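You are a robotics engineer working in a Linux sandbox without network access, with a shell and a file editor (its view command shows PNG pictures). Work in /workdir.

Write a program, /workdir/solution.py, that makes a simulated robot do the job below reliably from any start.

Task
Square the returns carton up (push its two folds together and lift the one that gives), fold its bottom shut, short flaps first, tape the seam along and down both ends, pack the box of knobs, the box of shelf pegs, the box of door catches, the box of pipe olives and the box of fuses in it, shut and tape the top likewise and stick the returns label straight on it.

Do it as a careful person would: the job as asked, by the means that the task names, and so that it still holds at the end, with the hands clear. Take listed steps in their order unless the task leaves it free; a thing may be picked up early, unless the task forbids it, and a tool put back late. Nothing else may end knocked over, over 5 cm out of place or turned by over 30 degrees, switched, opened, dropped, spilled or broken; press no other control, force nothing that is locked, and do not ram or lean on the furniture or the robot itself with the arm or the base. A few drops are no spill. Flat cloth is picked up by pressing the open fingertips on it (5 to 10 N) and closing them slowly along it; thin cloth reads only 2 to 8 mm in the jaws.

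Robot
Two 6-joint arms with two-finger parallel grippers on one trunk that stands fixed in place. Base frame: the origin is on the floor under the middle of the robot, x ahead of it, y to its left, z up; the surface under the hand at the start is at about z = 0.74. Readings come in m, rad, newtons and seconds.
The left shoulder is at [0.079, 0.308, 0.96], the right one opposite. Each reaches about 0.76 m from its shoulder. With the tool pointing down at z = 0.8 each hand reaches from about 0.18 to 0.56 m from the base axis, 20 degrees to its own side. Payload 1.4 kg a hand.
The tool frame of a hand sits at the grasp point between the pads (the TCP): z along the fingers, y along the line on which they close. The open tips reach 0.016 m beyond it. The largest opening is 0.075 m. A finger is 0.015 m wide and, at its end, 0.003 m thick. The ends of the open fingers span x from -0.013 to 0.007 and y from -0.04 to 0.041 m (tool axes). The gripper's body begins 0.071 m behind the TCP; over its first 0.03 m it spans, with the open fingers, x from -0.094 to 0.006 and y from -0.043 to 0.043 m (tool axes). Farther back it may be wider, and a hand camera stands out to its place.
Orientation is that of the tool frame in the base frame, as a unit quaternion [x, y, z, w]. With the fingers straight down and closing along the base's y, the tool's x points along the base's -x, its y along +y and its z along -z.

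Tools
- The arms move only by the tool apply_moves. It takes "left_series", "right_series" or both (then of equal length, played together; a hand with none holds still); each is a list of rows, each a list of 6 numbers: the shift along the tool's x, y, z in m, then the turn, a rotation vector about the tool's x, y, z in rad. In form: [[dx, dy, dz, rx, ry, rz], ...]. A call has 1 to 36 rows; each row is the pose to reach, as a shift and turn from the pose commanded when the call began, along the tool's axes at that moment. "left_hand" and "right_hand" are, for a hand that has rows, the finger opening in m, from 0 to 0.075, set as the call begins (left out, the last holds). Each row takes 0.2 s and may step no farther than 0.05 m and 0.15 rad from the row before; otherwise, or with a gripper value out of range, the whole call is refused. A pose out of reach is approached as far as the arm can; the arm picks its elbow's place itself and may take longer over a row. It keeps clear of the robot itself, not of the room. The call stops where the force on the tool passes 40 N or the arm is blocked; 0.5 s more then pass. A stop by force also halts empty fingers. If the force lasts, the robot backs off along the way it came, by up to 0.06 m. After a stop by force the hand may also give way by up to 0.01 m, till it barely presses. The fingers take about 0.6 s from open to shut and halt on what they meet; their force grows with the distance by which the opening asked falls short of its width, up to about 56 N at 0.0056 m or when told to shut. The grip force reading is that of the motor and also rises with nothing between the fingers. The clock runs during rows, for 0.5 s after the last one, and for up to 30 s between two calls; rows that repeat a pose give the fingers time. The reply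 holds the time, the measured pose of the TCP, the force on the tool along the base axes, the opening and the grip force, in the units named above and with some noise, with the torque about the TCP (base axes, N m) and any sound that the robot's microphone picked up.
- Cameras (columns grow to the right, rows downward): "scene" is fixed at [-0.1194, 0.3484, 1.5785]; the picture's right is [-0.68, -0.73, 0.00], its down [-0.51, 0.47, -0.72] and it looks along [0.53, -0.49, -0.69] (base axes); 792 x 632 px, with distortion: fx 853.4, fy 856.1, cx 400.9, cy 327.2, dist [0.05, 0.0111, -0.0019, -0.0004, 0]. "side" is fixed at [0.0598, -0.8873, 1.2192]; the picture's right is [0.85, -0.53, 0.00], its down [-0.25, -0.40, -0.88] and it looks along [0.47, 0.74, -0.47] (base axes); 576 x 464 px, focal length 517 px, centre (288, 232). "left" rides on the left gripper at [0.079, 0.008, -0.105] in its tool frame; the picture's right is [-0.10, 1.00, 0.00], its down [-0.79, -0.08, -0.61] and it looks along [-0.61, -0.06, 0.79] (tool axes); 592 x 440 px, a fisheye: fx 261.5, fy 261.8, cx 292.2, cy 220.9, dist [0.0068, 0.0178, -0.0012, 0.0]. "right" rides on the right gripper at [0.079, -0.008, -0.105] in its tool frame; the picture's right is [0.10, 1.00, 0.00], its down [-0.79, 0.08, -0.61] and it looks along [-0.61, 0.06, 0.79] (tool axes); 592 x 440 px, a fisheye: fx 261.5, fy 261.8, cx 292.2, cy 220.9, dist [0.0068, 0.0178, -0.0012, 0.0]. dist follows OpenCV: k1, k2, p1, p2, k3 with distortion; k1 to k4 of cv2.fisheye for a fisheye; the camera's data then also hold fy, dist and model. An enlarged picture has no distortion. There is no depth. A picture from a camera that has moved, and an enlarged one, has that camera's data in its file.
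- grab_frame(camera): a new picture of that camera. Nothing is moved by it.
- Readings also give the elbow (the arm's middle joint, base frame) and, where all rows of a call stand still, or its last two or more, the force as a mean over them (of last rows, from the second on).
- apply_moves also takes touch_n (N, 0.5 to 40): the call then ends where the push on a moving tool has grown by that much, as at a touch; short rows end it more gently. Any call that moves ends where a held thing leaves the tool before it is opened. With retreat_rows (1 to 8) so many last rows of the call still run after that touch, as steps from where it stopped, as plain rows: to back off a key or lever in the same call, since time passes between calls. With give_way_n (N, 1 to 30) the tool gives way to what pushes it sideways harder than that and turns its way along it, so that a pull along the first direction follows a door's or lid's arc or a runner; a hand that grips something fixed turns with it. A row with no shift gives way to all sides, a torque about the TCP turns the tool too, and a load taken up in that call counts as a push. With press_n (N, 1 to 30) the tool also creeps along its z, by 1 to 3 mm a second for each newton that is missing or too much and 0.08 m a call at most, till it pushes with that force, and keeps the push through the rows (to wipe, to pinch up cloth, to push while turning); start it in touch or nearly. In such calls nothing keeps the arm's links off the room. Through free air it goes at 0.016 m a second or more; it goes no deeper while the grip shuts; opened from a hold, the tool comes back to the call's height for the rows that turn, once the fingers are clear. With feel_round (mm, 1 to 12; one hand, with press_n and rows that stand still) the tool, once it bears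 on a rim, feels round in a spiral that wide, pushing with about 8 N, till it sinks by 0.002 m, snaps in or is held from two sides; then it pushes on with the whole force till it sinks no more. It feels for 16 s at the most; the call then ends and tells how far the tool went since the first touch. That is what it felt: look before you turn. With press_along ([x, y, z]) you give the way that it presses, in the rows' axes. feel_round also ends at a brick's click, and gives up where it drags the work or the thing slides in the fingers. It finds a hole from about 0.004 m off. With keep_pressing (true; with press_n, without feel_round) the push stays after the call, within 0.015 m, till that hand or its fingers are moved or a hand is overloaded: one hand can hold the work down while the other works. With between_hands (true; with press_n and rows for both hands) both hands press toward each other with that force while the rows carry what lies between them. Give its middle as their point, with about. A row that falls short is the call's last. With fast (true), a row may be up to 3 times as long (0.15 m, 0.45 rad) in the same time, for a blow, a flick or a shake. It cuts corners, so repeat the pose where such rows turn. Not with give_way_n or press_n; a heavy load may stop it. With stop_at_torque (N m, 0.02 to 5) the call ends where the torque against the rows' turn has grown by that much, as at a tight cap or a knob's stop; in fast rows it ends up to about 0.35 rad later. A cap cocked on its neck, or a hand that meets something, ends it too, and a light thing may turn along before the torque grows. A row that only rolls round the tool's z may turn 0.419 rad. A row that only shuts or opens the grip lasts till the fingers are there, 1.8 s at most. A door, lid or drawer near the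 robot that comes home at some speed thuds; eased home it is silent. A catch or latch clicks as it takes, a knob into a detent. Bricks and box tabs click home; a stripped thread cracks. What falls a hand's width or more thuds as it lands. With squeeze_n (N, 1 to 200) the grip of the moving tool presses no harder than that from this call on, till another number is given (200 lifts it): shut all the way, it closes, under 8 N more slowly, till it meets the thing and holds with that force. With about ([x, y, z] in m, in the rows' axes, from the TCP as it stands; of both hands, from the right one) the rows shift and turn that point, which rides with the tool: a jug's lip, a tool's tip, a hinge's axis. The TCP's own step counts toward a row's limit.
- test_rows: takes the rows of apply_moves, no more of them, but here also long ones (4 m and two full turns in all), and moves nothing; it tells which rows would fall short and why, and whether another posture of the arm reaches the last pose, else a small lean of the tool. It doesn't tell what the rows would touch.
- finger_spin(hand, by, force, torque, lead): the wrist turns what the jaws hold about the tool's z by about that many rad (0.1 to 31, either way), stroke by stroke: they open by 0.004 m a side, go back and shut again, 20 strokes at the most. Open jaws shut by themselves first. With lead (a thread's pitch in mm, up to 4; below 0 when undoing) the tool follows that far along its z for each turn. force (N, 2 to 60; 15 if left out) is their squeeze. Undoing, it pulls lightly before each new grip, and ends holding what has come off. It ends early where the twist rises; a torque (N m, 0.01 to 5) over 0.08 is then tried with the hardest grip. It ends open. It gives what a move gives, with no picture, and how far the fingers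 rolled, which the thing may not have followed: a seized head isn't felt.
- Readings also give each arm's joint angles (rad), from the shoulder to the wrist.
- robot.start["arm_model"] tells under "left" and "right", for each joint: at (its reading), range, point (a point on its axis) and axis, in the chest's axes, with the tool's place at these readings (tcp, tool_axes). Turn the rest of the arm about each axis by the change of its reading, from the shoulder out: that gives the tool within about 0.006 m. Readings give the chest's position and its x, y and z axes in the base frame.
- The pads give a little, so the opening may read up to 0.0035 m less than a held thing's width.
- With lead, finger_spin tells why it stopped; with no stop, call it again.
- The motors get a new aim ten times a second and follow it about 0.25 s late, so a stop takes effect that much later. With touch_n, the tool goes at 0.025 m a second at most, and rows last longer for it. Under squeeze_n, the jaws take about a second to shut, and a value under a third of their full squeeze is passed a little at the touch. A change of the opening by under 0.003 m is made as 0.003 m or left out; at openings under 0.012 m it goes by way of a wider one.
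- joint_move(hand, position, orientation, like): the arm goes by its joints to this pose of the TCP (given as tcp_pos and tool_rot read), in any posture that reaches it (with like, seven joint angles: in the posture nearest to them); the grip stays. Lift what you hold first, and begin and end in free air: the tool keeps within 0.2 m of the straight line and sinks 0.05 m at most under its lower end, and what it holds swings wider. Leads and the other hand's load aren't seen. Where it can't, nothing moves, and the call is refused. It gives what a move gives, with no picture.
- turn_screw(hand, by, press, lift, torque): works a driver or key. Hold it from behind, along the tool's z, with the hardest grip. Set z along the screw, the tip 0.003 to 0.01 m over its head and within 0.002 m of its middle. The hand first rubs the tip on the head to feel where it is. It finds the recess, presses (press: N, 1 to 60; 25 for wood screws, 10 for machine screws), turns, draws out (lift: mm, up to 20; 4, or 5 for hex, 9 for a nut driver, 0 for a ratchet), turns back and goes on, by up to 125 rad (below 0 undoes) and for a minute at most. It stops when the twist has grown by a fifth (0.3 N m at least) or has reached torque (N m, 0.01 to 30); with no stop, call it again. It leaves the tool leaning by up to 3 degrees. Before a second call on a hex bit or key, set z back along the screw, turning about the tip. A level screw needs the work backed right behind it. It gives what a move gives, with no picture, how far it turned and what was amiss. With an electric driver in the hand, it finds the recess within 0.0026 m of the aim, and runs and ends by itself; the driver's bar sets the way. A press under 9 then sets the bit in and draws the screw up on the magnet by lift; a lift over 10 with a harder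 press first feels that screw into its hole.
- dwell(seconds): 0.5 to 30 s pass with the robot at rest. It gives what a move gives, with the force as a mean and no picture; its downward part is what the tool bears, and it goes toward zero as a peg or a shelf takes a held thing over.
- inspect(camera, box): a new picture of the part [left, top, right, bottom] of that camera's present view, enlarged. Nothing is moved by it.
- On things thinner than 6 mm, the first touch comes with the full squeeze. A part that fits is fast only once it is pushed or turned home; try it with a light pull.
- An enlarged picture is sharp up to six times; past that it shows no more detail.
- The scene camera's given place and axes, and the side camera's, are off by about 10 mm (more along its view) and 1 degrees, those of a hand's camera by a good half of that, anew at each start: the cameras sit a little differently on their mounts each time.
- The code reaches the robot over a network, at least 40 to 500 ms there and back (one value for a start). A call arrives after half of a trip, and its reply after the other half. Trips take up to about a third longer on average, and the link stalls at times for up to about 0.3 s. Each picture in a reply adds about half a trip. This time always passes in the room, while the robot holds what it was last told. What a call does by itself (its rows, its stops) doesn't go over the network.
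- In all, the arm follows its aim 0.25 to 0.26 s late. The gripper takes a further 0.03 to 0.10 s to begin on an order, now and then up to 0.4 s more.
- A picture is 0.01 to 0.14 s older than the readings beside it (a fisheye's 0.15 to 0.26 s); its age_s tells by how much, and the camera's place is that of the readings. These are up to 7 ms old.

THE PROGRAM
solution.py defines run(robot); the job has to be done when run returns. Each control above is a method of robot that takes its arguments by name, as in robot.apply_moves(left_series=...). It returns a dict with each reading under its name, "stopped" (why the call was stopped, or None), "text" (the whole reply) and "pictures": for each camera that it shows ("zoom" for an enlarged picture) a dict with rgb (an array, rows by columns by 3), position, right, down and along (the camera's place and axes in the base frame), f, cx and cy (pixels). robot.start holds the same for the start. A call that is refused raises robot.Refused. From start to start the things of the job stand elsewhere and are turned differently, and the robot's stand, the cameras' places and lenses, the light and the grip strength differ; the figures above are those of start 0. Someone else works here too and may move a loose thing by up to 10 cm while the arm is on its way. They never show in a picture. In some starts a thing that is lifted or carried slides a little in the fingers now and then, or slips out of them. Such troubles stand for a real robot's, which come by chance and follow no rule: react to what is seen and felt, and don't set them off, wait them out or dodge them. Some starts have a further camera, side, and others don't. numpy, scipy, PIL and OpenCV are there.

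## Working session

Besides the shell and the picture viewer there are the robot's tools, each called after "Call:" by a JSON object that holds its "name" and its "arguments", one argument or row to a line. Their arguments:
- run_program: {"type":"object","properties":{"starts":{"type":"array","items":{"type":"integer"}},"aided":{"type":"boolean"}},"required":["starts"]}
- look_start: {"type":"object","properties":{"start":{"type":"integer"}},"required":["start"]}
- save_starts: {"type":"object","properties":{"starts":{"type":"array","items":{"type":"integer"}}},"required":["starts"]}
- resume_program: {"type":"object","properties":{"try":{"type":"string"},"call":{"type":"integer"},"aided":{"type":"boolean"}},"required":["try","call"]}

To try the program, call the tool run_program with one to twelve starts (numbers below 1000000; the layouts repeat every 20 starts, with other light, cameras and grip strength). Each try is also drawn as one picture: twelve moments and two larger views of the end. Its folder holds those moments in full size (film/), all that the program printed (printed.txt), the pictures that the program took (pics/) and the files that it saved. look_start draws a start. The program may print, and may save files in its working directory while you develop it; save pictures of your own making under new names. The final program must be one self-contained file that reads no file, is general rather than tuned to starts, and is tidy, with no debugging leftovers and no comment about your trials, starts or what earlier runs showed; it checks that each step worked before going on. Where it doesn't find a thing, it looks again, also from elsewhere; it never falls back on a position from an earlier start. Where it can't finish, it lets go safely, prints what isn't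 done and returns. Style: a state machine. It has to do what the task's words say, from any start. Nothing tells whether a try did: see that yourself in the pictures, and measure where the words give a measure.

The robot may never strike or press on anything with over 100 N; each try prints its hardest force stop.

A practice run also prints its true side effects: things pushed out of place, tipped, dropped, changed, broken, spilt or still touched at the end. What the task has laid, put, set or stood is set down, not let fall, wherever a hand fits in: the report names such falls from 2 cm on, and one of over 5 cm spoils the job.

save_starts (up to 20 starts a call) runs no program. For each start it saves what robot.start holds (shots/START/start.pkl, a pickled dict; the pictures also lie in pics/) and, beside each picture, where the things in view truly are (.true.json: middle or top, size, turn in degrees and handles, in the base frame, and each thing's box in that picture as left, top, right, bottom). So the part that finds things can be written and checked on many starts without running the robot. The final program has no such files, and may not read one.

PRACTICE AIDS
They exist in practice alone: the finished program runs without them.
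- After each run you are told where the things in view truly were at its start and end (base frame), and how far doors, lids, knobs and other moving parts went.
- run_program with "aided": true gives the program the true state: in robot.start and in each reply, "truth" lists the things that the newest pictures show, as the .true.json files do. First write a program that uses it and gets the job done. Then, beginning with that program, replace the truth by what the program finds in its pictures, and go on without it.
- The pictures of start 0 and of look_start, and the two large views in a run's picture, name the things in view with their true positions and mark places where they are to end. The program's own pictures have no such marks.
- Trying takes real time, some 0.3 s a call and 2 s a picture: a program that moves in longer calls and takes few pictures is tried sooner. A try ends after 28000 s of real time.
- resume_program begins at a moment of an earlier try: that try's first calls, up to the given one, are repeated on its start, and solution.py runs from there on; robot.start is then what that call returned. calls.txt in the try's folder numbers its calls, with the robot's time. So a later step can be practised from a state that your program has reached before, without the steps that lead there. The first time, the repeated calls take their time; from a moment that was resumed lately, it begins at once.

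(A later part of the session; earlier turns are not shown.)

View /workdir/tmp/a.png

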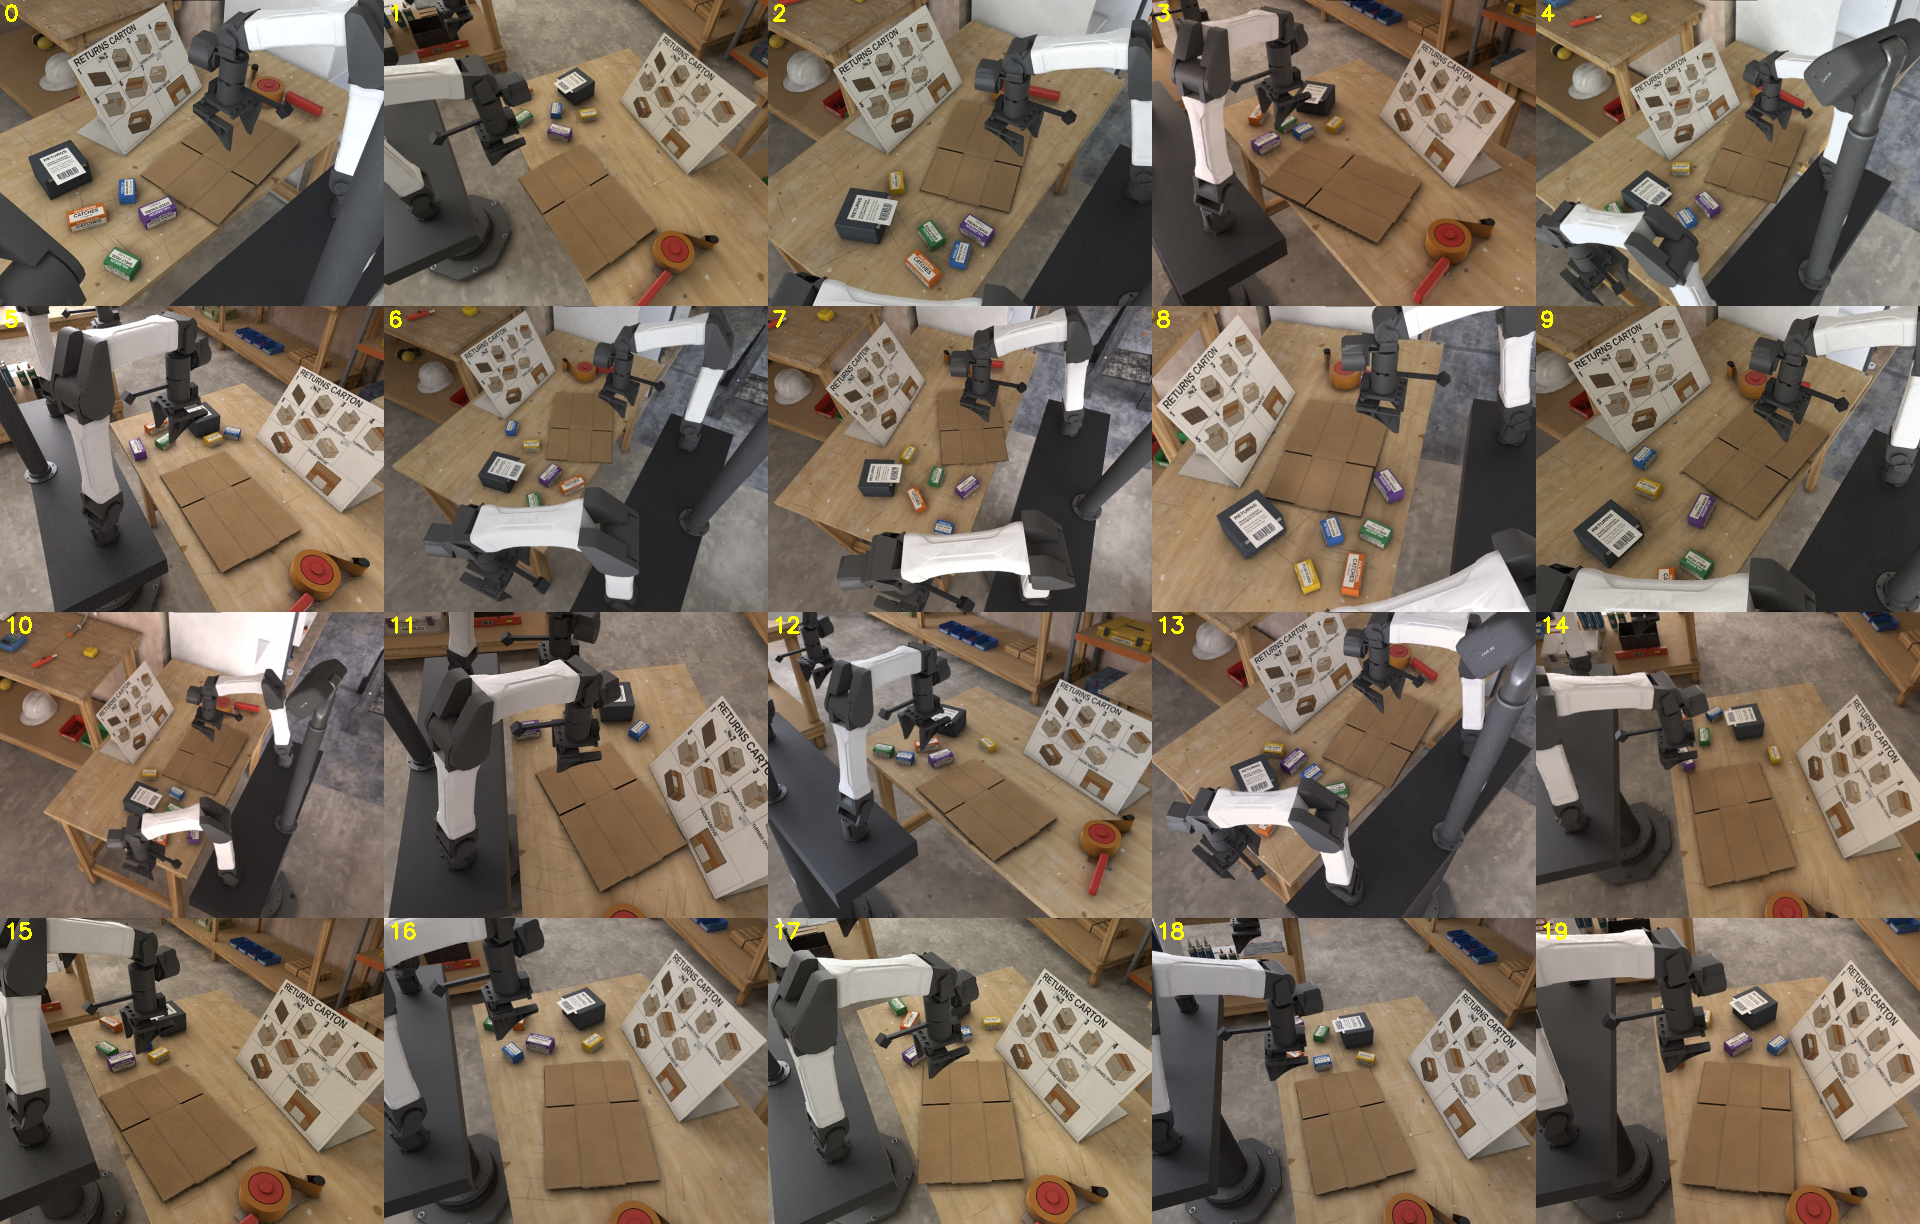

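```bash
cd /workdir && ls src exp runs | head -120 && cat go.sh see.sh
```

```text
exp:
e1.py
e10.py
e11.py
e12.py
e13.py
e14.py
e15.py
e16.py
e17.py
e18.py
e19.py
e2.py
e20.py
e21.py
e22.py
e23.py
e24.py
e25.py
e26.py
e3.py
e4.py
e5.py
e6.py
e7.py
e8.py
e9.py
lib1.py
lib2.py
lib3.py

runs:
002_start3
003_start3
004_start5
005_start5
006_start5
007_start5
008_start5
009_start5
010_start5
011_start5
012_start25
012_start5
013_start5
014_start5
015_start5
016_start5
017_start5
018_start5
019_start5
020_start5
021_start5
022_start5
023_start5
024_start5
025_start5
026_start5
027_start5
028_start5
029_start5
030_start5
031_start5
032_start5
033_start5
034_start5
035_start5
036_start5
037_start5
038_start5
039_start5

src:
a_geom.py
b_motion.py
c_room.py
d_gun.py
dev.py
e_carton.py
#!/bin/bash
# go.sh exp.py : build and dry-run
cd /workdir; ./mk.sh exp/lib1.py exp/lib2.py exp/lib3.py "$@" && python3 mock.py ${ST:-5} | tail -${N:-8}; grep "==" tmp/mock/trace.txt | grep -v "carton \[" | cut -c1-120
#!/bin/bash
# see.sh RUN [npics] [lines] : trace + montage
cd /workdir; date +%H:%M; ./tr.sh $1 ${3:-60} 400 | sed 's/inside.*|//; s/ a=\[[^]]*\]//g; s/ [a-z][bt]f=-*[01]\b//g; s/\[ */[/g; s/  */ /g; s/\. / /g; s/\.\]/]/g' | cut -c1-${W:-150}; ./m.py -r $1 -s ${S:-0.55} -l ${2:-8} -c ${C:-4} >/dev/null
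```

```bash
cd /workdir && cat src/a_geom.py src/b_motion.py
```

```text
import math
import pickle, re  # DEV

import cv2
import numpy as np
from scipy import ndimage, optimize
from scipy.spatial.transform import Rotation

# ----------------------------------------------------------------------------
# Geometry. A pose is a 4x4 matrix in the base frame.
# ----------------------------------------------------------------------------
X, Y, Z = np.eye(3)
rad = math.radians
deg = math.degrees


def vec(*a):
    return np.array(a, float)


def unit(v):
    v = np.asarray(v, float)
    return v / (np.linalg.norm(v, axis=-1, keepdims=True) + 1e-12)


def norm(v):
    return float(np.linalg.norm(v))


def wrap(a):
    return (a + math.pi) % (2 * math.pi) - math.pi


def rot(axis, angle=1.0):
    """Rotation matrix of the rotation vector axis * angle."""
    return cv2.Rodrigues(np.asarray(axis, float) * angle)[0]


def rotvec(R):
    return Rotation.from_matrix(R).as_rotvec()


def pose(p=(0, 0, 0), R=None):
    T = np.eye(4)
    T[:3, 3] = p
    if R is not None:
        T[:3, :3] = R
    return T


def inv(T):
    return pose(-T[:3, :3].T @ T[:3, 3], T[:3, :3].T)


def at(T, p):
    """Points given in the frame T, in T's parent frame."""
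    return np.asarray(p, float) @ T[:3, :3].T + T[:3, 3]


def shifted(T, d):
    return pose(T[:3, 3] + d, T[:3, :3])


def turned(T, point, axis, angle):
    R = rot(axis, angle)
    return pose(point + R @ (T[:3, 3] - point), R @ T[:3, :3])


def between(A, B, s):
    turn = rotvec(A[:3, :3].T @ B[:3, :3])
    return pose(A[:3, 3] + s * (B[:3, 3] - A[:3, 3]), A[:3, :3] @ rot(turn, s))


def gap(A, B):
    """Distance and angle between two poses."""
    c = (np.sum(A[:3, :3] * B[:3, :3]) - 1) / 2
    return norm(A[:3, 3] - B[:3, 3]), math.acos(min(1.0, max(-1.0, c)))


def axes(z, x=None, y=None):
    """Tool axes with the fingers along z and x (or y) as near as can be to the one given."""
    z = unit(z)
    if x is None:
        x = np.cross(y, z)
    y = unit(np.cross(z, x))
    return np.column_stack([np.cross(y, z), y, z])


def heading(yaw):
    return vec(math.cos(yaw), math.sin(yaw), 0)


def aimed(yaw, lean, roll=0.0):
    """Tool axes that point down, lean out toward yaw and are rolled about the fingers."""
    return rot(Z, yaw) @ rot(Y, math.pi - lean) @ rot(Z, roll)


def yaw_of(v):
    return math.atan2(v[1], v[0])


# ----------------------------------------------------------------------------
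# The arms' kinematics. Joints: yaw, shoulder, elbow, wrist pitch, wrist yaw, roll,
# counted alike for both arms.
# ----------------------------------------------------------------------------
HANDS = ("left", "right")
SIDE = {"left": -1.0, "right": 1.0}
OTHER = {"left": "right", "right": "left"}
SHOULDER = {"left": vec(0.06, 0.3, 0.96), "right": vec(0.06, -0.3, 0.96)}
SHOULDER_OUT, UPPER_ARM, FOREARM, FOREARM_BEND, WRIST_LINK = 0.02, 0.264, 0.2522, 0.2401, 0.074
WRIST_TO_TCP = vec(0.044, 0, 0.1663)
JOINT_LOW = vec(-2.58, -1.535, 0.30, -1.535, -1.535, -2.059)
JOINT_HIGH = vec(2.58, 2.059, 3.054, 1.535, 1.535, 2.059)
STIFFNESS = vec(80, 80, 80, 10, 10, 10)


def joints_of(hand, angles):
    s = SIDE[hand]
    return vec(s * angles[0], angles[1], angles[3], angles[4], s * (angles[5] - math.pi / 2), s * angles[6])


def skeleton(hand, q):
    """Shoulder, elbow, wrist pitch joint and wrist centre, and the tool's pose."""
    out = heading(q[0])

    def link(a):
        return out * math.sin(a) + Z * math.cos(a)

    shoulder = SHOULDER[hand] + SHOULDER_OUT * out
    elbow = shoulder + UPPER_ARM * link(q[1])
    wrist = elbow + FOREARM * link(q[1] + q[2] - FOREARM_BEND)
    pitch = q[1] + q[2] + q[3]
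    centre = wrist + WRIST_LINK * link(pitch)
    R = rot(Z, q[0]) @ rot(Y, pitch) @ rot(X, q[4]) @ rot(Z, q[5])
    return np.array([shoulder, elbow, wrist, centre]), pose(centre + R @ WRIST_TO_TCP, R)


def forward(hand, q):
    return skeleton(hand, q)[1]


def jacobian(hand, q, point=(0, 0, 0)):
    """Shift (rows 0-2) and turn (rows 3-5) of a point of the tool for each joint."""
    (shoulder, elbow, wrist, centre), T = skeleton(hand, q)
    across = heading(q[0] + math.pi / 2)
    turns = np.array([Z, across, across, across, T[:3, :3] @ rot(Z, -q[5])[:, 0], T[:3, 2]])
    arms = at(T, point) - np.array([SHOULDER[hand], shoulder, elbow, wrist, centre, centre])
    return np.vstack([np.cross(turns, arms).T, turns.T])


def inverse(hand, T):
    """Elbow-up joint angles for a tool pose, and how far (rad) they stay from their limits."""
    R = T[:3, :3]
    c = T[:3, 3] - R @ WRIST_TO_TCP - SHOULDER[hand]
    yaw = math.atan2(c[1], c[0])
    cy, sy = math.cos(yaw), math.sin(yaw)
    out, across = cy * R[0] + sy * R[1], cy * R[1] - sy * R[0]
    pitch = math.atan2(out[2], R[2, 2])
    if pitch < -0.5:
        pitch += 2 * math.pi
    side = math.asin(min(1.0, max(-1.0, -across[2])))
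    roll = math.atan2(across[0], across[1])
    r = math.hypot(c[0], c[1]) - SHOULDER_OUT - WRIST_LINK * math.sin(pitch)
    h = c[2] - WRIST_LINK * math.cos(pitch)
    cos_bend = (r * r + h * h - UPPER_ARM ** 2 - FOREARM ** 2) / (2 * UPPER_ARM * FOREARM)
    bend = math.acos(min(1.0, max(-1.0, cos_bend)))
    upper = math.atan2(r, h) - math.atan2(FOREARM * math.sin(bend), UPPER_ARM + FOREARM * math.cos(bend))
    q = vec(yaw, upper, bend + FOREARM_BEND, pitch - upper - bend - FOREARM_BEND, side, roll)
    margin = min((q - JOINT_LOW).min(), (JOINT_HIGH - q).min())
    return q, float(margin - 2 * max(0.0, cos_bend - 1))


def reach(hand, poses):
    """The least joint margin over some poses; below zero one of them is out of reach."""
    return min(inverse(hand, T)[1] for T in poses)


# ----------------------------------------------------------------------------
# Moving the arms.
# ----------------------------------------------------------------------------
OPEN = 0.075
ROW_TIME = 0.2


def note(*a):  # DEV
    with open("trace.txt", "a") as f:  # DEV
        print(*a, file=f)  # DEV


class Trouble(Exception):
    """A step did not work."""


class Arms:
    """Turns poses in the base frame into rows, and keeps the newest readings."""

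    def __init__(self, robot):
        self.robot = robot
        self.now, self.joints, self.force, self.width = {}, {}, {}, {}
        self.read(robot.start)
        self.aim = dict(self.now)
        self.room = Room()
        self.held = {hand: NO_BALLS for hand in HANDS}
        self.load = {hand: (0.0, vec(0, 0, 0)) for hand in HANDS}
        self.stopped = None

    def read(self, reply):
        self.reply = reply
        self.time = reply["time_s"]
        for hand in HANDS:
            R = Rotation.from_quat(reply[hand + "_tool_rot"]).as_matrix()
            self.now[hand] = pose(reply[hand + "_tcp_pos"], R)
            self.joints[hand] = joints_of(hand, reply[hand + "_joint angles"])
            self.force[hand] = np.array(reply.get(hand + "_mean force", reply[hand + "_force"]))
            self.width[hand] = reply[hand + "_gripper_width"]

    def move(self, paths, speed=0.2, turn=0.7, grip=None, hold=0, **options):
        """Takes each hand of paths through its poses, all in step. False if the move was stopped."""
        paths = {h: [p] if isinstance(p, np.ndarray) else list(p) for h, p in paths.items()}
        grip = dict(grip or {})
        for hand in grip:
            paths.setdefault(hand, [self.aim[hand]])
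        count = max(len(p) for p in paths.values())
        paths = {h: [self.aim[h]] + p + p[-1:] * (count - len(p)) for h, p in paths.items()}
        step, swing = min(speed * ROW_TIME, 0.048), min(turn * ROW_TIME, 0.145)
        lengths = [max(max(d / step, a / swing) for d, a in (gap(p[i], p[i + 1]) for p in paths.values()))
                   for i in range(count)]
        marks = np.concatenate([[0], np.cumsum(lengths)])
        corners = [i + 1 for i in range(count) if lengths[i] > 1 or i == count - 1 or lengths[i + 1] > 1]
        rows, begin = [], 0.0
        for end in marks[corners]:
            n = math.ceil(end - begin - 1e-6)
            for mark in np.linspace(begin, end, n + 1)[1:]:
                i = min(count - 1, max(0, int(np.searchsorted(marks, mark)) - 1))
                s = (mark - marks[i]) / max(lengths[i], 1e-9)
                rows.append({h: between(p[i], p[i + 1], min(s, 1.0)) for h, p in paths.items()})
            begin = end
        last = {h: p[-1] for h, p in paths.items()}
        rows += [last] * max(hold, 0 if rows else 1)
        while rows:
            n = 1
            while n < min(36, len(rows)) and all(gap(self.aim[h], T)[1] < 2.6 for h, T in rows[n].items()):
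                n += 1
            if not self.play(rows[:n], grip, options):
                return False
            rows, grip = rows[n:], {}
        return True

    def play(self, rows, grip, options):
        call = dict(options)
        for hand in rows[0]:
            steps = [inv(self.aim[hand]) @ row[hand] for row in rows]
            call[hand + "_series"] = [[round(float(v), 6) for v in (*S[:3, 3], *rotvec(S[:3, :3]))] for S in steps]
        for hand, width in grip.items():
            call[hand + "_hand"] = float(width)
        reply = self.robot.apply_moves(**call)
        self.read(reply)
        self.stopped = reply["stopped"]
        for hand, T in rows[-1].items():
            short = any(key.startswith(hand + " hand") for key in reply)
            self.aim[hand] = self.now[hand] if self.stopped or short or "press_n" in options else T
        self.trace(rows, reply)  # DEV
        return not self.stopped

    def trace(self, rows, reply):  # DEV
        s = f"[{self.calls()}] t={self.time:.1f}"  # DEV
        for h, T in rows[-1].items():  # DEV
            e = (self.now[h][:3, 3] - T[:3, 3]) * 1000  # DEV
            a = np.degrees(rotvec(self.now[h][:3, :3] @ T[:3, :3].T))  # DEV
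            s += f" {h[0]} p={self.now[h][:3, 3].round(3)} e={e.round(0)} a={a.round(1)} F={self.force[h].round(0)} w={self.width[h] * 1000:.1f}"  # DEV
        s += "".join(f" | {k}: {v}" for k, v in reply.items() if v and not k.startswith(("left_", "right_", "chest", "text", "time_s", "pictures", "truth", "stops so", "stopped in")) and "joints allow" not in k)  # DEV
        s = re.sub(r"stopped in row (\d+) \((\w+) hand\): (.{25})[^|]*", r"row \1 \3", s)  # DEV
        note("   ", s[:330])  # DEV
        with open("log.pkl", "ab") as f:  # DEV
            pickle.dump(dict(n=self.calls(), rows=rows, aim=dict(self.aim), reply={k: v for k, v in reply.items() if k != "pictures"}), f)  # DEV

    def calls(self):  # DEV
        return getattr(self.robot, "_n", 1) - 1 + getattr(self, "base", 0)  # DEV

    def loaded(self, hand, T, push=(0, 0, 0), point=(0, 0, 0), twist=(0, 0, 0)):
        """The pose to command so that the soft joints hold the tool at T while it pushes on the room."""
        q = inverse(hand, T)[0]
        weight, middle = self.load[hand]
        torques = jacobian(hand, q, point).T @ np.concatenate([push, twist]) + jacobian(hand, q, middle)[2] * weight
        return forward(hand, q + torques / STIFFNESS)

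    def swing(self, targets, **options):
        """Goes to poses by way of the joints' straight line, which keeps within their limits."""
        paths = {}
        for hand, T in targets.items():
            q0, q1 = inverse(hand, self.aim[hand])[0], inverse(hand, T)[0]
            paths[hand] = [forward(hand, q0 + (q1 - q0) * s) for s in np.linspace(0, 1, 41)[1:-1]] + [T]
        return self.move(paths, **options)

    def clearance(self, hand, Q, width=None, other=True, **exempt):
        """The least gap of each of some postures, with the other arm as it stands or in the pose given."""
        partner = OTHER[hand]
        if other is not None:
            q = self.joints[partner] if other is True else inverse(partner, other)[0]
            other = balls_of(partner, q, self.width[partner], self.held[partner])
        width = self.width[hand] if width is None else width
        return self.room.clearance(hand, Q, width, self.held[hand], other, **exempt)

    def rate(self, hand, poses, **how):
        """How well the arm can take these poses: about its least gap, in m, or below zero."""
        found = [inverse(hand, T) for T in poses]
        spare = min(margin for _, margin in found)
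        if spare < 0.03:
            return spare - 1
        gaps = self.clearance(hand, np.array([q for q, _ in found]), **how)
        return min(gaps.min(), 0.1 * spare)

    def travel(self, hand, T, width=None, margin=0.025, speed=0.24):
        """Goes to a pose through free air, round whatever is in the way."""
        widest = max(self.width[hand], width or 0)
        start, goal = inverse(hand, self.aim[hand])[0], inverse(hand, T)[0]
        for margin in (margin, margin / 2):
            way = route(start, goal, lambda Q: self.clearance(hand, Q, widest), margin)
            if way:
                break
        else:
            raise Trouble(f"the {hand} arm finds no free way")
        path = [self.loaded(hand, forward(hand, q)) for a, b in zip(way, way[1:]) for q in joint_line(a, b)[1:]]
        if not self.move({hand: path or T}, speed=speed, grip=None if width is None else {hand: width}):
            raise Trouble(f"the {hand} arm met something on its way")

    def settle(self, targets, within=0.002, tries=2):
        """Takes up what the joints' friction has left of the way to some poses."""
        for _ in range(tries):
            off = {h: T for h, T in targets.items() if max(np.multiply(gap(self.now[h], T), (1, 0.1))) > within}
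            if not off:
                return
            paths = {}
            for hand, T in off.items():
                left = np.clip(inverse(hand, T)[0] - inverse(hand, self.now[hand])[0], -0.08, 0.08)
                q = np.clip(inverse(hand, self.aim[hand])[0] + left, JOINT_LOW, JOINT_HIGH)
                paths[hand] = forward(hand, q)
            self.move(paths, speed=0.06, hold=1)

    def resync(self, hand):
        """Makes the commanded pose a known one again, after a move that was cut short."""
        T = self.aim[hand]
        self.read(self.robot.joint_move(hand=hand, position=T[:3, 3].tolist(),
                                        orientation=Rotation.from_matrix(T[:3, :3]).as_quat().tolist(),
                                        like=self.reply[hand + "_joint angles"]))
        self.trace([{hand: T}], self.reply)  # DEV

    def grip(self, hand, width, rows=1, **options):
        return self.move({hand: self.aim[hand]}, grip={hand: width}, hold=rows, **options)

    def picture(self, camera, box=None):
        if box is None:
            reply = self.robot.grab_frame(camera=camera)
        else:
            reply = self.robot.inspect(camera=camera, box=[int(round(v)) for v in box])
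        self.truth = {t["name"]: t for t in reply.get("truth", [])}  # DEV
        return next(iter(reply["pictures"].values()))
```

```bash
cd /workdir && cat src/c_room.py src/d_gun.py src/e_carton.py src/dev.py
```

```text
# ----------------------------------------------------------------------------
# Keeping clear. The arms are chains of balls, the things in the room are blocks.
# ----------------------------------------------------------------------------
TABLE = 0.74
TIP = vec(0, 0, 0.016)
HAND_BALLS = np.array([(-0.044, 0, -0.166, 0.036), (-0.044, 0, -0.128, 0.034), (-0.044, 0, -0.092, 0.036),
                       (0.085, 0, -0.115, 0.022), (0.05, 0, -0.11, 0.011), (0.02, 0, -0.105, 0.011)]
                      + [(x, y, -0.083, 0.02) for x in (-0.076, -0.012) for y in (-0.026, 0.026)])
FINGER_BALLS = np.repeat([(-0.052, 0.01, -0.056, 0.018), (-0.032, 0.008, -0.036, 0.014), (-0.01, 0.01, -0.052, 0.016),
                          (-0.008, 0.007, -0.026, 0.012), (-0.006, 0.004, -0.006, 0.009), (-0.003, 0.002, 0.009, 0.007)],
                         2, axis=0)
FORE, BODY, FINGERS, TIPS = slice(6, 11), slice(13, 23), slice(23, 35), slice(29, 35)
NO_BALLS = np.zeros((0, 4))


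def block(T, *size):
    """A block round the origin of T."""
    return T, vec(*size) / 2


def balls_of(hand, Q, width, held=NO_BALLS):
    """Middles and radii of the balls of an arm, and of what it holds, for rows of joint angles."""
    Q = np.atleast_2d(Q)
    out = np.column_stack([np.cos(Q[:, 0]), np.sin(Q[:, 0]), 0 * Q[:, 0]])
    across = np.cross(Z, out)

    def link(a):
        return out * np.sin(a)[:, None] + Z * np.cos(a)[:, None]

    pitch = Q[:, 1:4].sum(1)
    shoulder = SHOULDER[hand] + SHOULDER_OUT * out
    elbow = shoulder + UPPER_ARM * link(Q[:, 1])
    wrist = elbow + FOREARM * link(Q[:, 1] + Q[:, 2] - FOREARM_BEND)
    centre = wrist + WRIST_LINK * link(pitch)
    under = link(pitch + math.pi / 2)
    c5, s5, c6, s6 = (f(Q[:, i])[:, None] for i in (4, 5) for f in (np.cos, np.sin))
    z, side = c5 * link(pitch) - s5 * across, s5 * link(pitch) + c5 * across
    R = np.stack([c6 * under + s6 * side, c6 * side - s6 * under, z], 1)
    fingers = FINGER_BALLS + (0, width / 2, 0, 0)
    fingers[1::2, 1] *= -1
    tool = np.vstack([HAND_BALLS, fingers, held])
    arm = [shoulder + (elbow - shoulder) * s for s in np.linspace(0, 1, 6)]
    arm += [elbow + (wrist - elbow) * s for s in np.linspace(0.2, 1, 5)]
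    arm += [centre - 0.062 * under, (wrist + centre) / 2 - 0.03 * under]
    middles = np.concatenate([np.stack(arm, 1), centre[:, None] + (tool[:, :3] + WRIST_TO_TCP) @ R], 1)
    return middles, np.concatenate([[0.042] * 6, [0.038] * 5, [0.036] * 2, tool[:, 3]])


def off_blocks(P, blocks):
    """Distance from points to the nearest of some blocks, below zero inside."""
    least = np.full(P.shape[:-1], np.inf)
    for T, half in blocks:
        d = np.abs((P - T[:3, 3]) @ T[:3, :3]) - half
        least = np.minimum(least, np.linalg.norm(np.maximum(d, 0), axis=-1) + np.minimum(d.max(-1), 0))
    return least


def off_balls(P, radii, middles, sizes):
    """For each posture, the least gap between two sets of balls."""
    d = np.linalg.norm(P[:, :, None] - middles[:, None], axis=-1) - radii[:, None] - sizes
    return d.min((1, 2))


class Room:
    """What is known to stand in the way."""

    def __init__(self):
        self.things = {"robot": [block(pose((0.03, 0, 0.6)), 0.24, 0.9, 0.58), block(pose((-0.05, 0, 1.2)), 0.1, 0.1, 1)],
                       "table": [block(pose((0.7, 0, TABLE - 0.1)), 1.2, 3, 0.2)]}

    def blocks(self, but=()):
        return [b for name, blocks in self.things.items() if name not in but for b in blocks]

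    def clearance(self, hand, Q, width, held=NO_BALLS, other=None, touching=(), gripping=()):
        """The least gap of each posture. The fingertips and what they hold may meet the things named in
        touching, the whole fingers those named in gripping."""
        P, radii = balls_of(hand, Q, width, held)
        first = FORE.start - 3
        least = (off_blocks(P[:, first:], self.blocks((*touching, *gripping))) - radii[first:]).min(1)
        for names, part in ((touching, slice(first, TIPS.start)), (gripping, slice(first, FINGERS.start))):
            met = [b for name in names for b in self.things.get(name, [])]
            least = np.minimum(least, (off_blocks(P[:, part], met) - radii[part]).min(1))
        least = np.minimum(least, off_balls(P[:, BODY.start:], radii[BODY.start:], P[:, :4], radii[:4]))
        if len(held):
            ends = slice(FINGERS.stop, None)
            least = np.minimum(least, off_balls(P[:, ends], radii[ends], P[:, :FORE.stop], radii[:FORE.stop]))
        if other is not None:
            least = np.minimum(least, off_balls(P, radii, *other))
        return least


def joint_line(a, b, step=0.04):
    return np.linspace(a, b, 2 + int(np.abs(b - a).max() / step))


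def route(start, goal, clearance, margin):
    """Corners of a way through joint space that keeps the margin, but for near its two ends; or None."""
    ends = np.array([start, goal])
    at_ends = np.minimum(clearance(ends) - 0.002, margin)
    weight = vec(1, 1, 0.8, 0.5, 0.4, 0.25)

    def length(a, b):
        return np.linalg.norm((a - b) * weight, axis=-1)

    def free(a, b):
        Q = joint_line(a, b)
        need = np.minimum(margin, (at_ends + 0.06 * length(Q[:, None], ends)).min(1))
        return bool((clearance(Q) >= need).all())

    if free(start, goal):
        return [start, goal]
    rng = np.random.default_rng(0)
    trees = [([start], [-1]), ([goal], [-1])]

    def branch(tree, i):
        return [] if i < 0 else branch(tree, tree[1][i]) + [tree[0][i]]

    for turn in range(1500):
        grown, other = trees[turn % 2], trees[1 - turn % 2]
        wish = ends[rng.integers(2)] + rng.normal(size=6) * rng.choice([0.15, 0.4, 0.9])
        wish = np.clip(wish, JOINT_LOW + 0.08, JOINT_HIGH - (0.08, 0.08, 0.08, 0.08, 0.2, 0.08))
        i = int(np.argmin(length(np.array(grown[0]), wish)))
        new = grown[0][i] + (wish - grown[0][i]) * min(1.0, 0.4 / length(wish, grown[0][i]))
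        if not free(grown[0][i], new):
            continue
        grown[0].append(new)
        grown[1].append(i)
        j = int(np.argmin(length(np.array(other[0]), new)))
        if free(new, other[0][j]):
            way = branch(grown, len(grown[0]) - 1) + branch(other, j)[::-1]
            way = way if turn % 2 == 0 else way[::-1]
            for _ in range(40):
                if len(way) < 3:
                    break
                i, j = np.sort(rng.choice(len(way) - 1, 2, replace=False))
                a, b = (way[k] + (way[k + 1] - way[k]) * rng.choice([0, rng.random(), 1]) for k in (i, j))
                if free(a, b):
                    way = way[:i + 1] + [a, b] + way[j + 1:]
                    way = [q for k, q in enumerate(way) if k == 0 or length(q, way[k - 1]) > 1e-9]
            return way
    return None


# ----------------------------------------------------------------------------
# The tape gun. Its frame: origin in the roller's middle, x from the handle to the roller,
# y toward the roll, z up when it lies on its side plate.
# ----------------------------------------------------------------------------
GUN_HEIGHT = 0.029
ROLLER = 0.012
HANDLE_Y = 0.0335


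def gun_at_work(p, way, tilt):
    """The gun with its roller at p and its handle leading along way, raised by tilt."""
    x = -(way * math.cos(tilt) + Z * math.sin(tilt))
    y = Z * math.cos(tilt) - way * math.sin(tilt)
    return pose(p, np.column_stack([x, y, np.cross(x, y)]))


def handle_grip(along, lean, side=1):
    """The tool in the gun's frame, leaning toward the roller, its camera on the roller's side or (-1) not."""
    return pose((along, HANDLE_Y, 0), axes(vec(math.sin(lean), 0, -math.cos(lean)), x=side * X))


GUN_BALLS = np.array([(0, 0, z, 0.013) for z in (-0.016, 0.016)] + [(-0.035, 0.015, 0, 0.026)]
                     + [(-0.106 + 0.027 * math.cos(a), 0.059 + 0.027 * math.sin(a), 0, 0.031) for a in np.arange(6) * math.pi / 3]
                     + [(x, HANDLE_Y, 0, 0.018) for x in (-0.18, -0.215, -0.25, -0.282)])


# ----------------------------------------------------------------------------
# The carton. Its frame: origin in the middle between its walls, x along the long walls, z along the tube.
# Sides 0 to 3 face +x, +y, -x and -y. Ends are 1 (toward +z) and -1. A flap's angle is 0 when it
# stands straight, a right angle when it is shut.
# ----------------------------------------------------------------------------
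LENGTH, WIDTH, BOARD = 0.24, 0.17, 0.0036
HINGE = (0.047, 0.0505)
FLAP = (0.086, 0.087)
SHORT, LONG = (0, 2), (1, 3)
SHUT = math.pi / 2


class Carton:
    def __init__(self, T, corner=SHUT):
        self.T = T
        self.corner = corner
        self.flaps = {(end, side): 0.0 for end in (1, -1) for side in range(4)}

    def copy(self, T=None, **flaps):
        twin = Carton(self.T if T is None else T, self.corner)
        twin.flaps = dict(self.flaps)
        return twin

    def wall(self, side):
        """A wall's pose: origin in its middle, x along it, y inward, z along the tube."""
        across = heading(self.corner)
        along = (across, -X, -across, X)[side]
        middle = (X * LENGTH, across * WIDTH, -X * LENGTH, -across * WIDTH)[side] / 2
        return self.T @ pose(middle, np.column_stack([along, np.cross(Z, along), Z]))

    def flap(self, end, side, angle=None):
        """A flap's pose: origin in the middle of its hinge, x along that, y out of its inner face, z to its edge."""
        angle = self.flaps[end, side] if angle is None else angle
        facing = np.diag([end, 1, end]).astype(float)
        return self.wall(side) @ pose(Z * end * HINGE[side % 2], facing @ rot(X, -angle))

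    def blocks(self):
        out = []
        for side in range(4):
            span, length = (WIDTH, LENGTH)[side % 2], FLAP[side % 2]
            out.append(block(self.wall(side), span, BOARD, 2 * HINGE[side % 2]))
            out += [block(self.flap(end, side) @ pose(Z * length / 2), span, BOARD, length) for end in (1, -1)]
        return out


np.set_printoptions(suppress=True, linewidth=200)
def tell(A, label=''):
    T=A.truth; c=T.get('returns carton',{})
    s=f"== {label} [{A.calls()}] carton {c.get('centre')} yaw {c.get('yaw')} tilt {c.get('tilt')} inside {T.get('returns carton inside',{}).get('top')} |"
    for n,t in T.items():
        if 'now' in t: s+=' '+''.join(w[0] for w in n.split()[2:]).replace('f','f')+f"={t['now']:.0f}"
    note(s)
def snap(A,label='',cam='scene'):
    p=A.picture(cam); tell(A,label); return p
def zoom_at(A,cam,P,size,label=''):
    c=A.robot.start['pictures'].get(cam) or A.picture(cam)
    d=np.asarray(P)-c['position'];z=d@c['along'];u=c['cx']+c['f']*(d@c['right'])/z;v=c['cy']+c['f']*(d@c['down'])/z;r=c['f']*size/z/2
    h,w=c['rgb'].shape[:2]
    p=A.picture(cam,[max(0,u-r*w/h),max(0,v-r),min(w,u+r*w/h),min(h,v+r)]); tell(A,label); return p
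def records(run):
    import glob
    out=[]
    with open(sorted(glob.glob(f'/workdir/runs/{run}*/log.pkl'),key=len)[0],'rb') as f:
        while True:
            try: out.append(pickle.load(f))
            except EOFError: return out
def resume(robot,run,call,off=0):
    A=Arms(robot); r=[x for x in records(run) if x['n']-off<=call][-1]; A.aim=r['aim']; A.base=call
    if robot.__class__.__name__=='Mock': robot.T=dict(A.aim); A.now=dict(A.aim)
    if 'scene' not in robot.start['pictures']:
        import glob
        robot.start['pictures']=pickle.load(open('/workdir/shots/%d/start.pkl'%(int(glob.glob(f'/workdir/runs/{run}*')[0].split('start')[-1].split('_')[0])%20),'rb'))['pictures']
    return A
def tip(p,R): return pose(p-R@TIP,R)
def variant():
    import os
    try: return int(os.getcwd().split('start')[-1].split('_')[0])//20
    except ValueError: return 0
BOXES=['box of knobs','box of shelf pegs','box of door catches','box of pipe olives','box of fuses']
def true_room(A,T):
    for n in BOXES:
        if n in T: A.room.things[n]=[block(pose(T[n]['centre'],rot(Z,rad(T[n]['yaw']))),*T[n]['size'])]
    if 'returns label' in T:
        t=T['returns label'];A.room.things['feeder']=[block(pose(vec(*t['centre'][:2],0.778),rot(Z,rad(t['yaw'])))@pose((0,0.012,0)),0.12,0.15,0.076)]
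def start5(A):
    import pickle,json,glob
    T={}
    for f in glob.glob('/workdir/shots/5/pics/*.true.json'):
        for t in json.load(open(f))['things']: T[t['name']]=t
    true_room(A,T)
    A.room.things['card']=[block(pose((0.8,-0.3,0.9)),0.24,0.5,0.32)]
    G0=pose(R=rot(Z,rad(10))); G0[:3,3]=vec(0.36,-0.649,0.769)-at(G0,(-0.235,0.0335,0))
    A.room.things['gun']=[block(G0@pose((-0.14,0.05,0)),0.31,0.125,0.058)]
    return G0
def best(cands,score):
    s=[score(c) for c in cands];i=int(np.argmax(s));return cands[i],s[i]
def true_carton(A,end=1):
    T=A.truth;c=T['returns carton'];w=T.get('returns carton left wall') or T.get('returns carton right wall')
    a=rad(w['now']) if w else rad(180-T['returns carton back wall']['now']);R=rot(Z,rad(c['yaw']))
    C=Carton(pose(vec(*c['centre'])+R@heading(a)*0.085,R),a);return C
```

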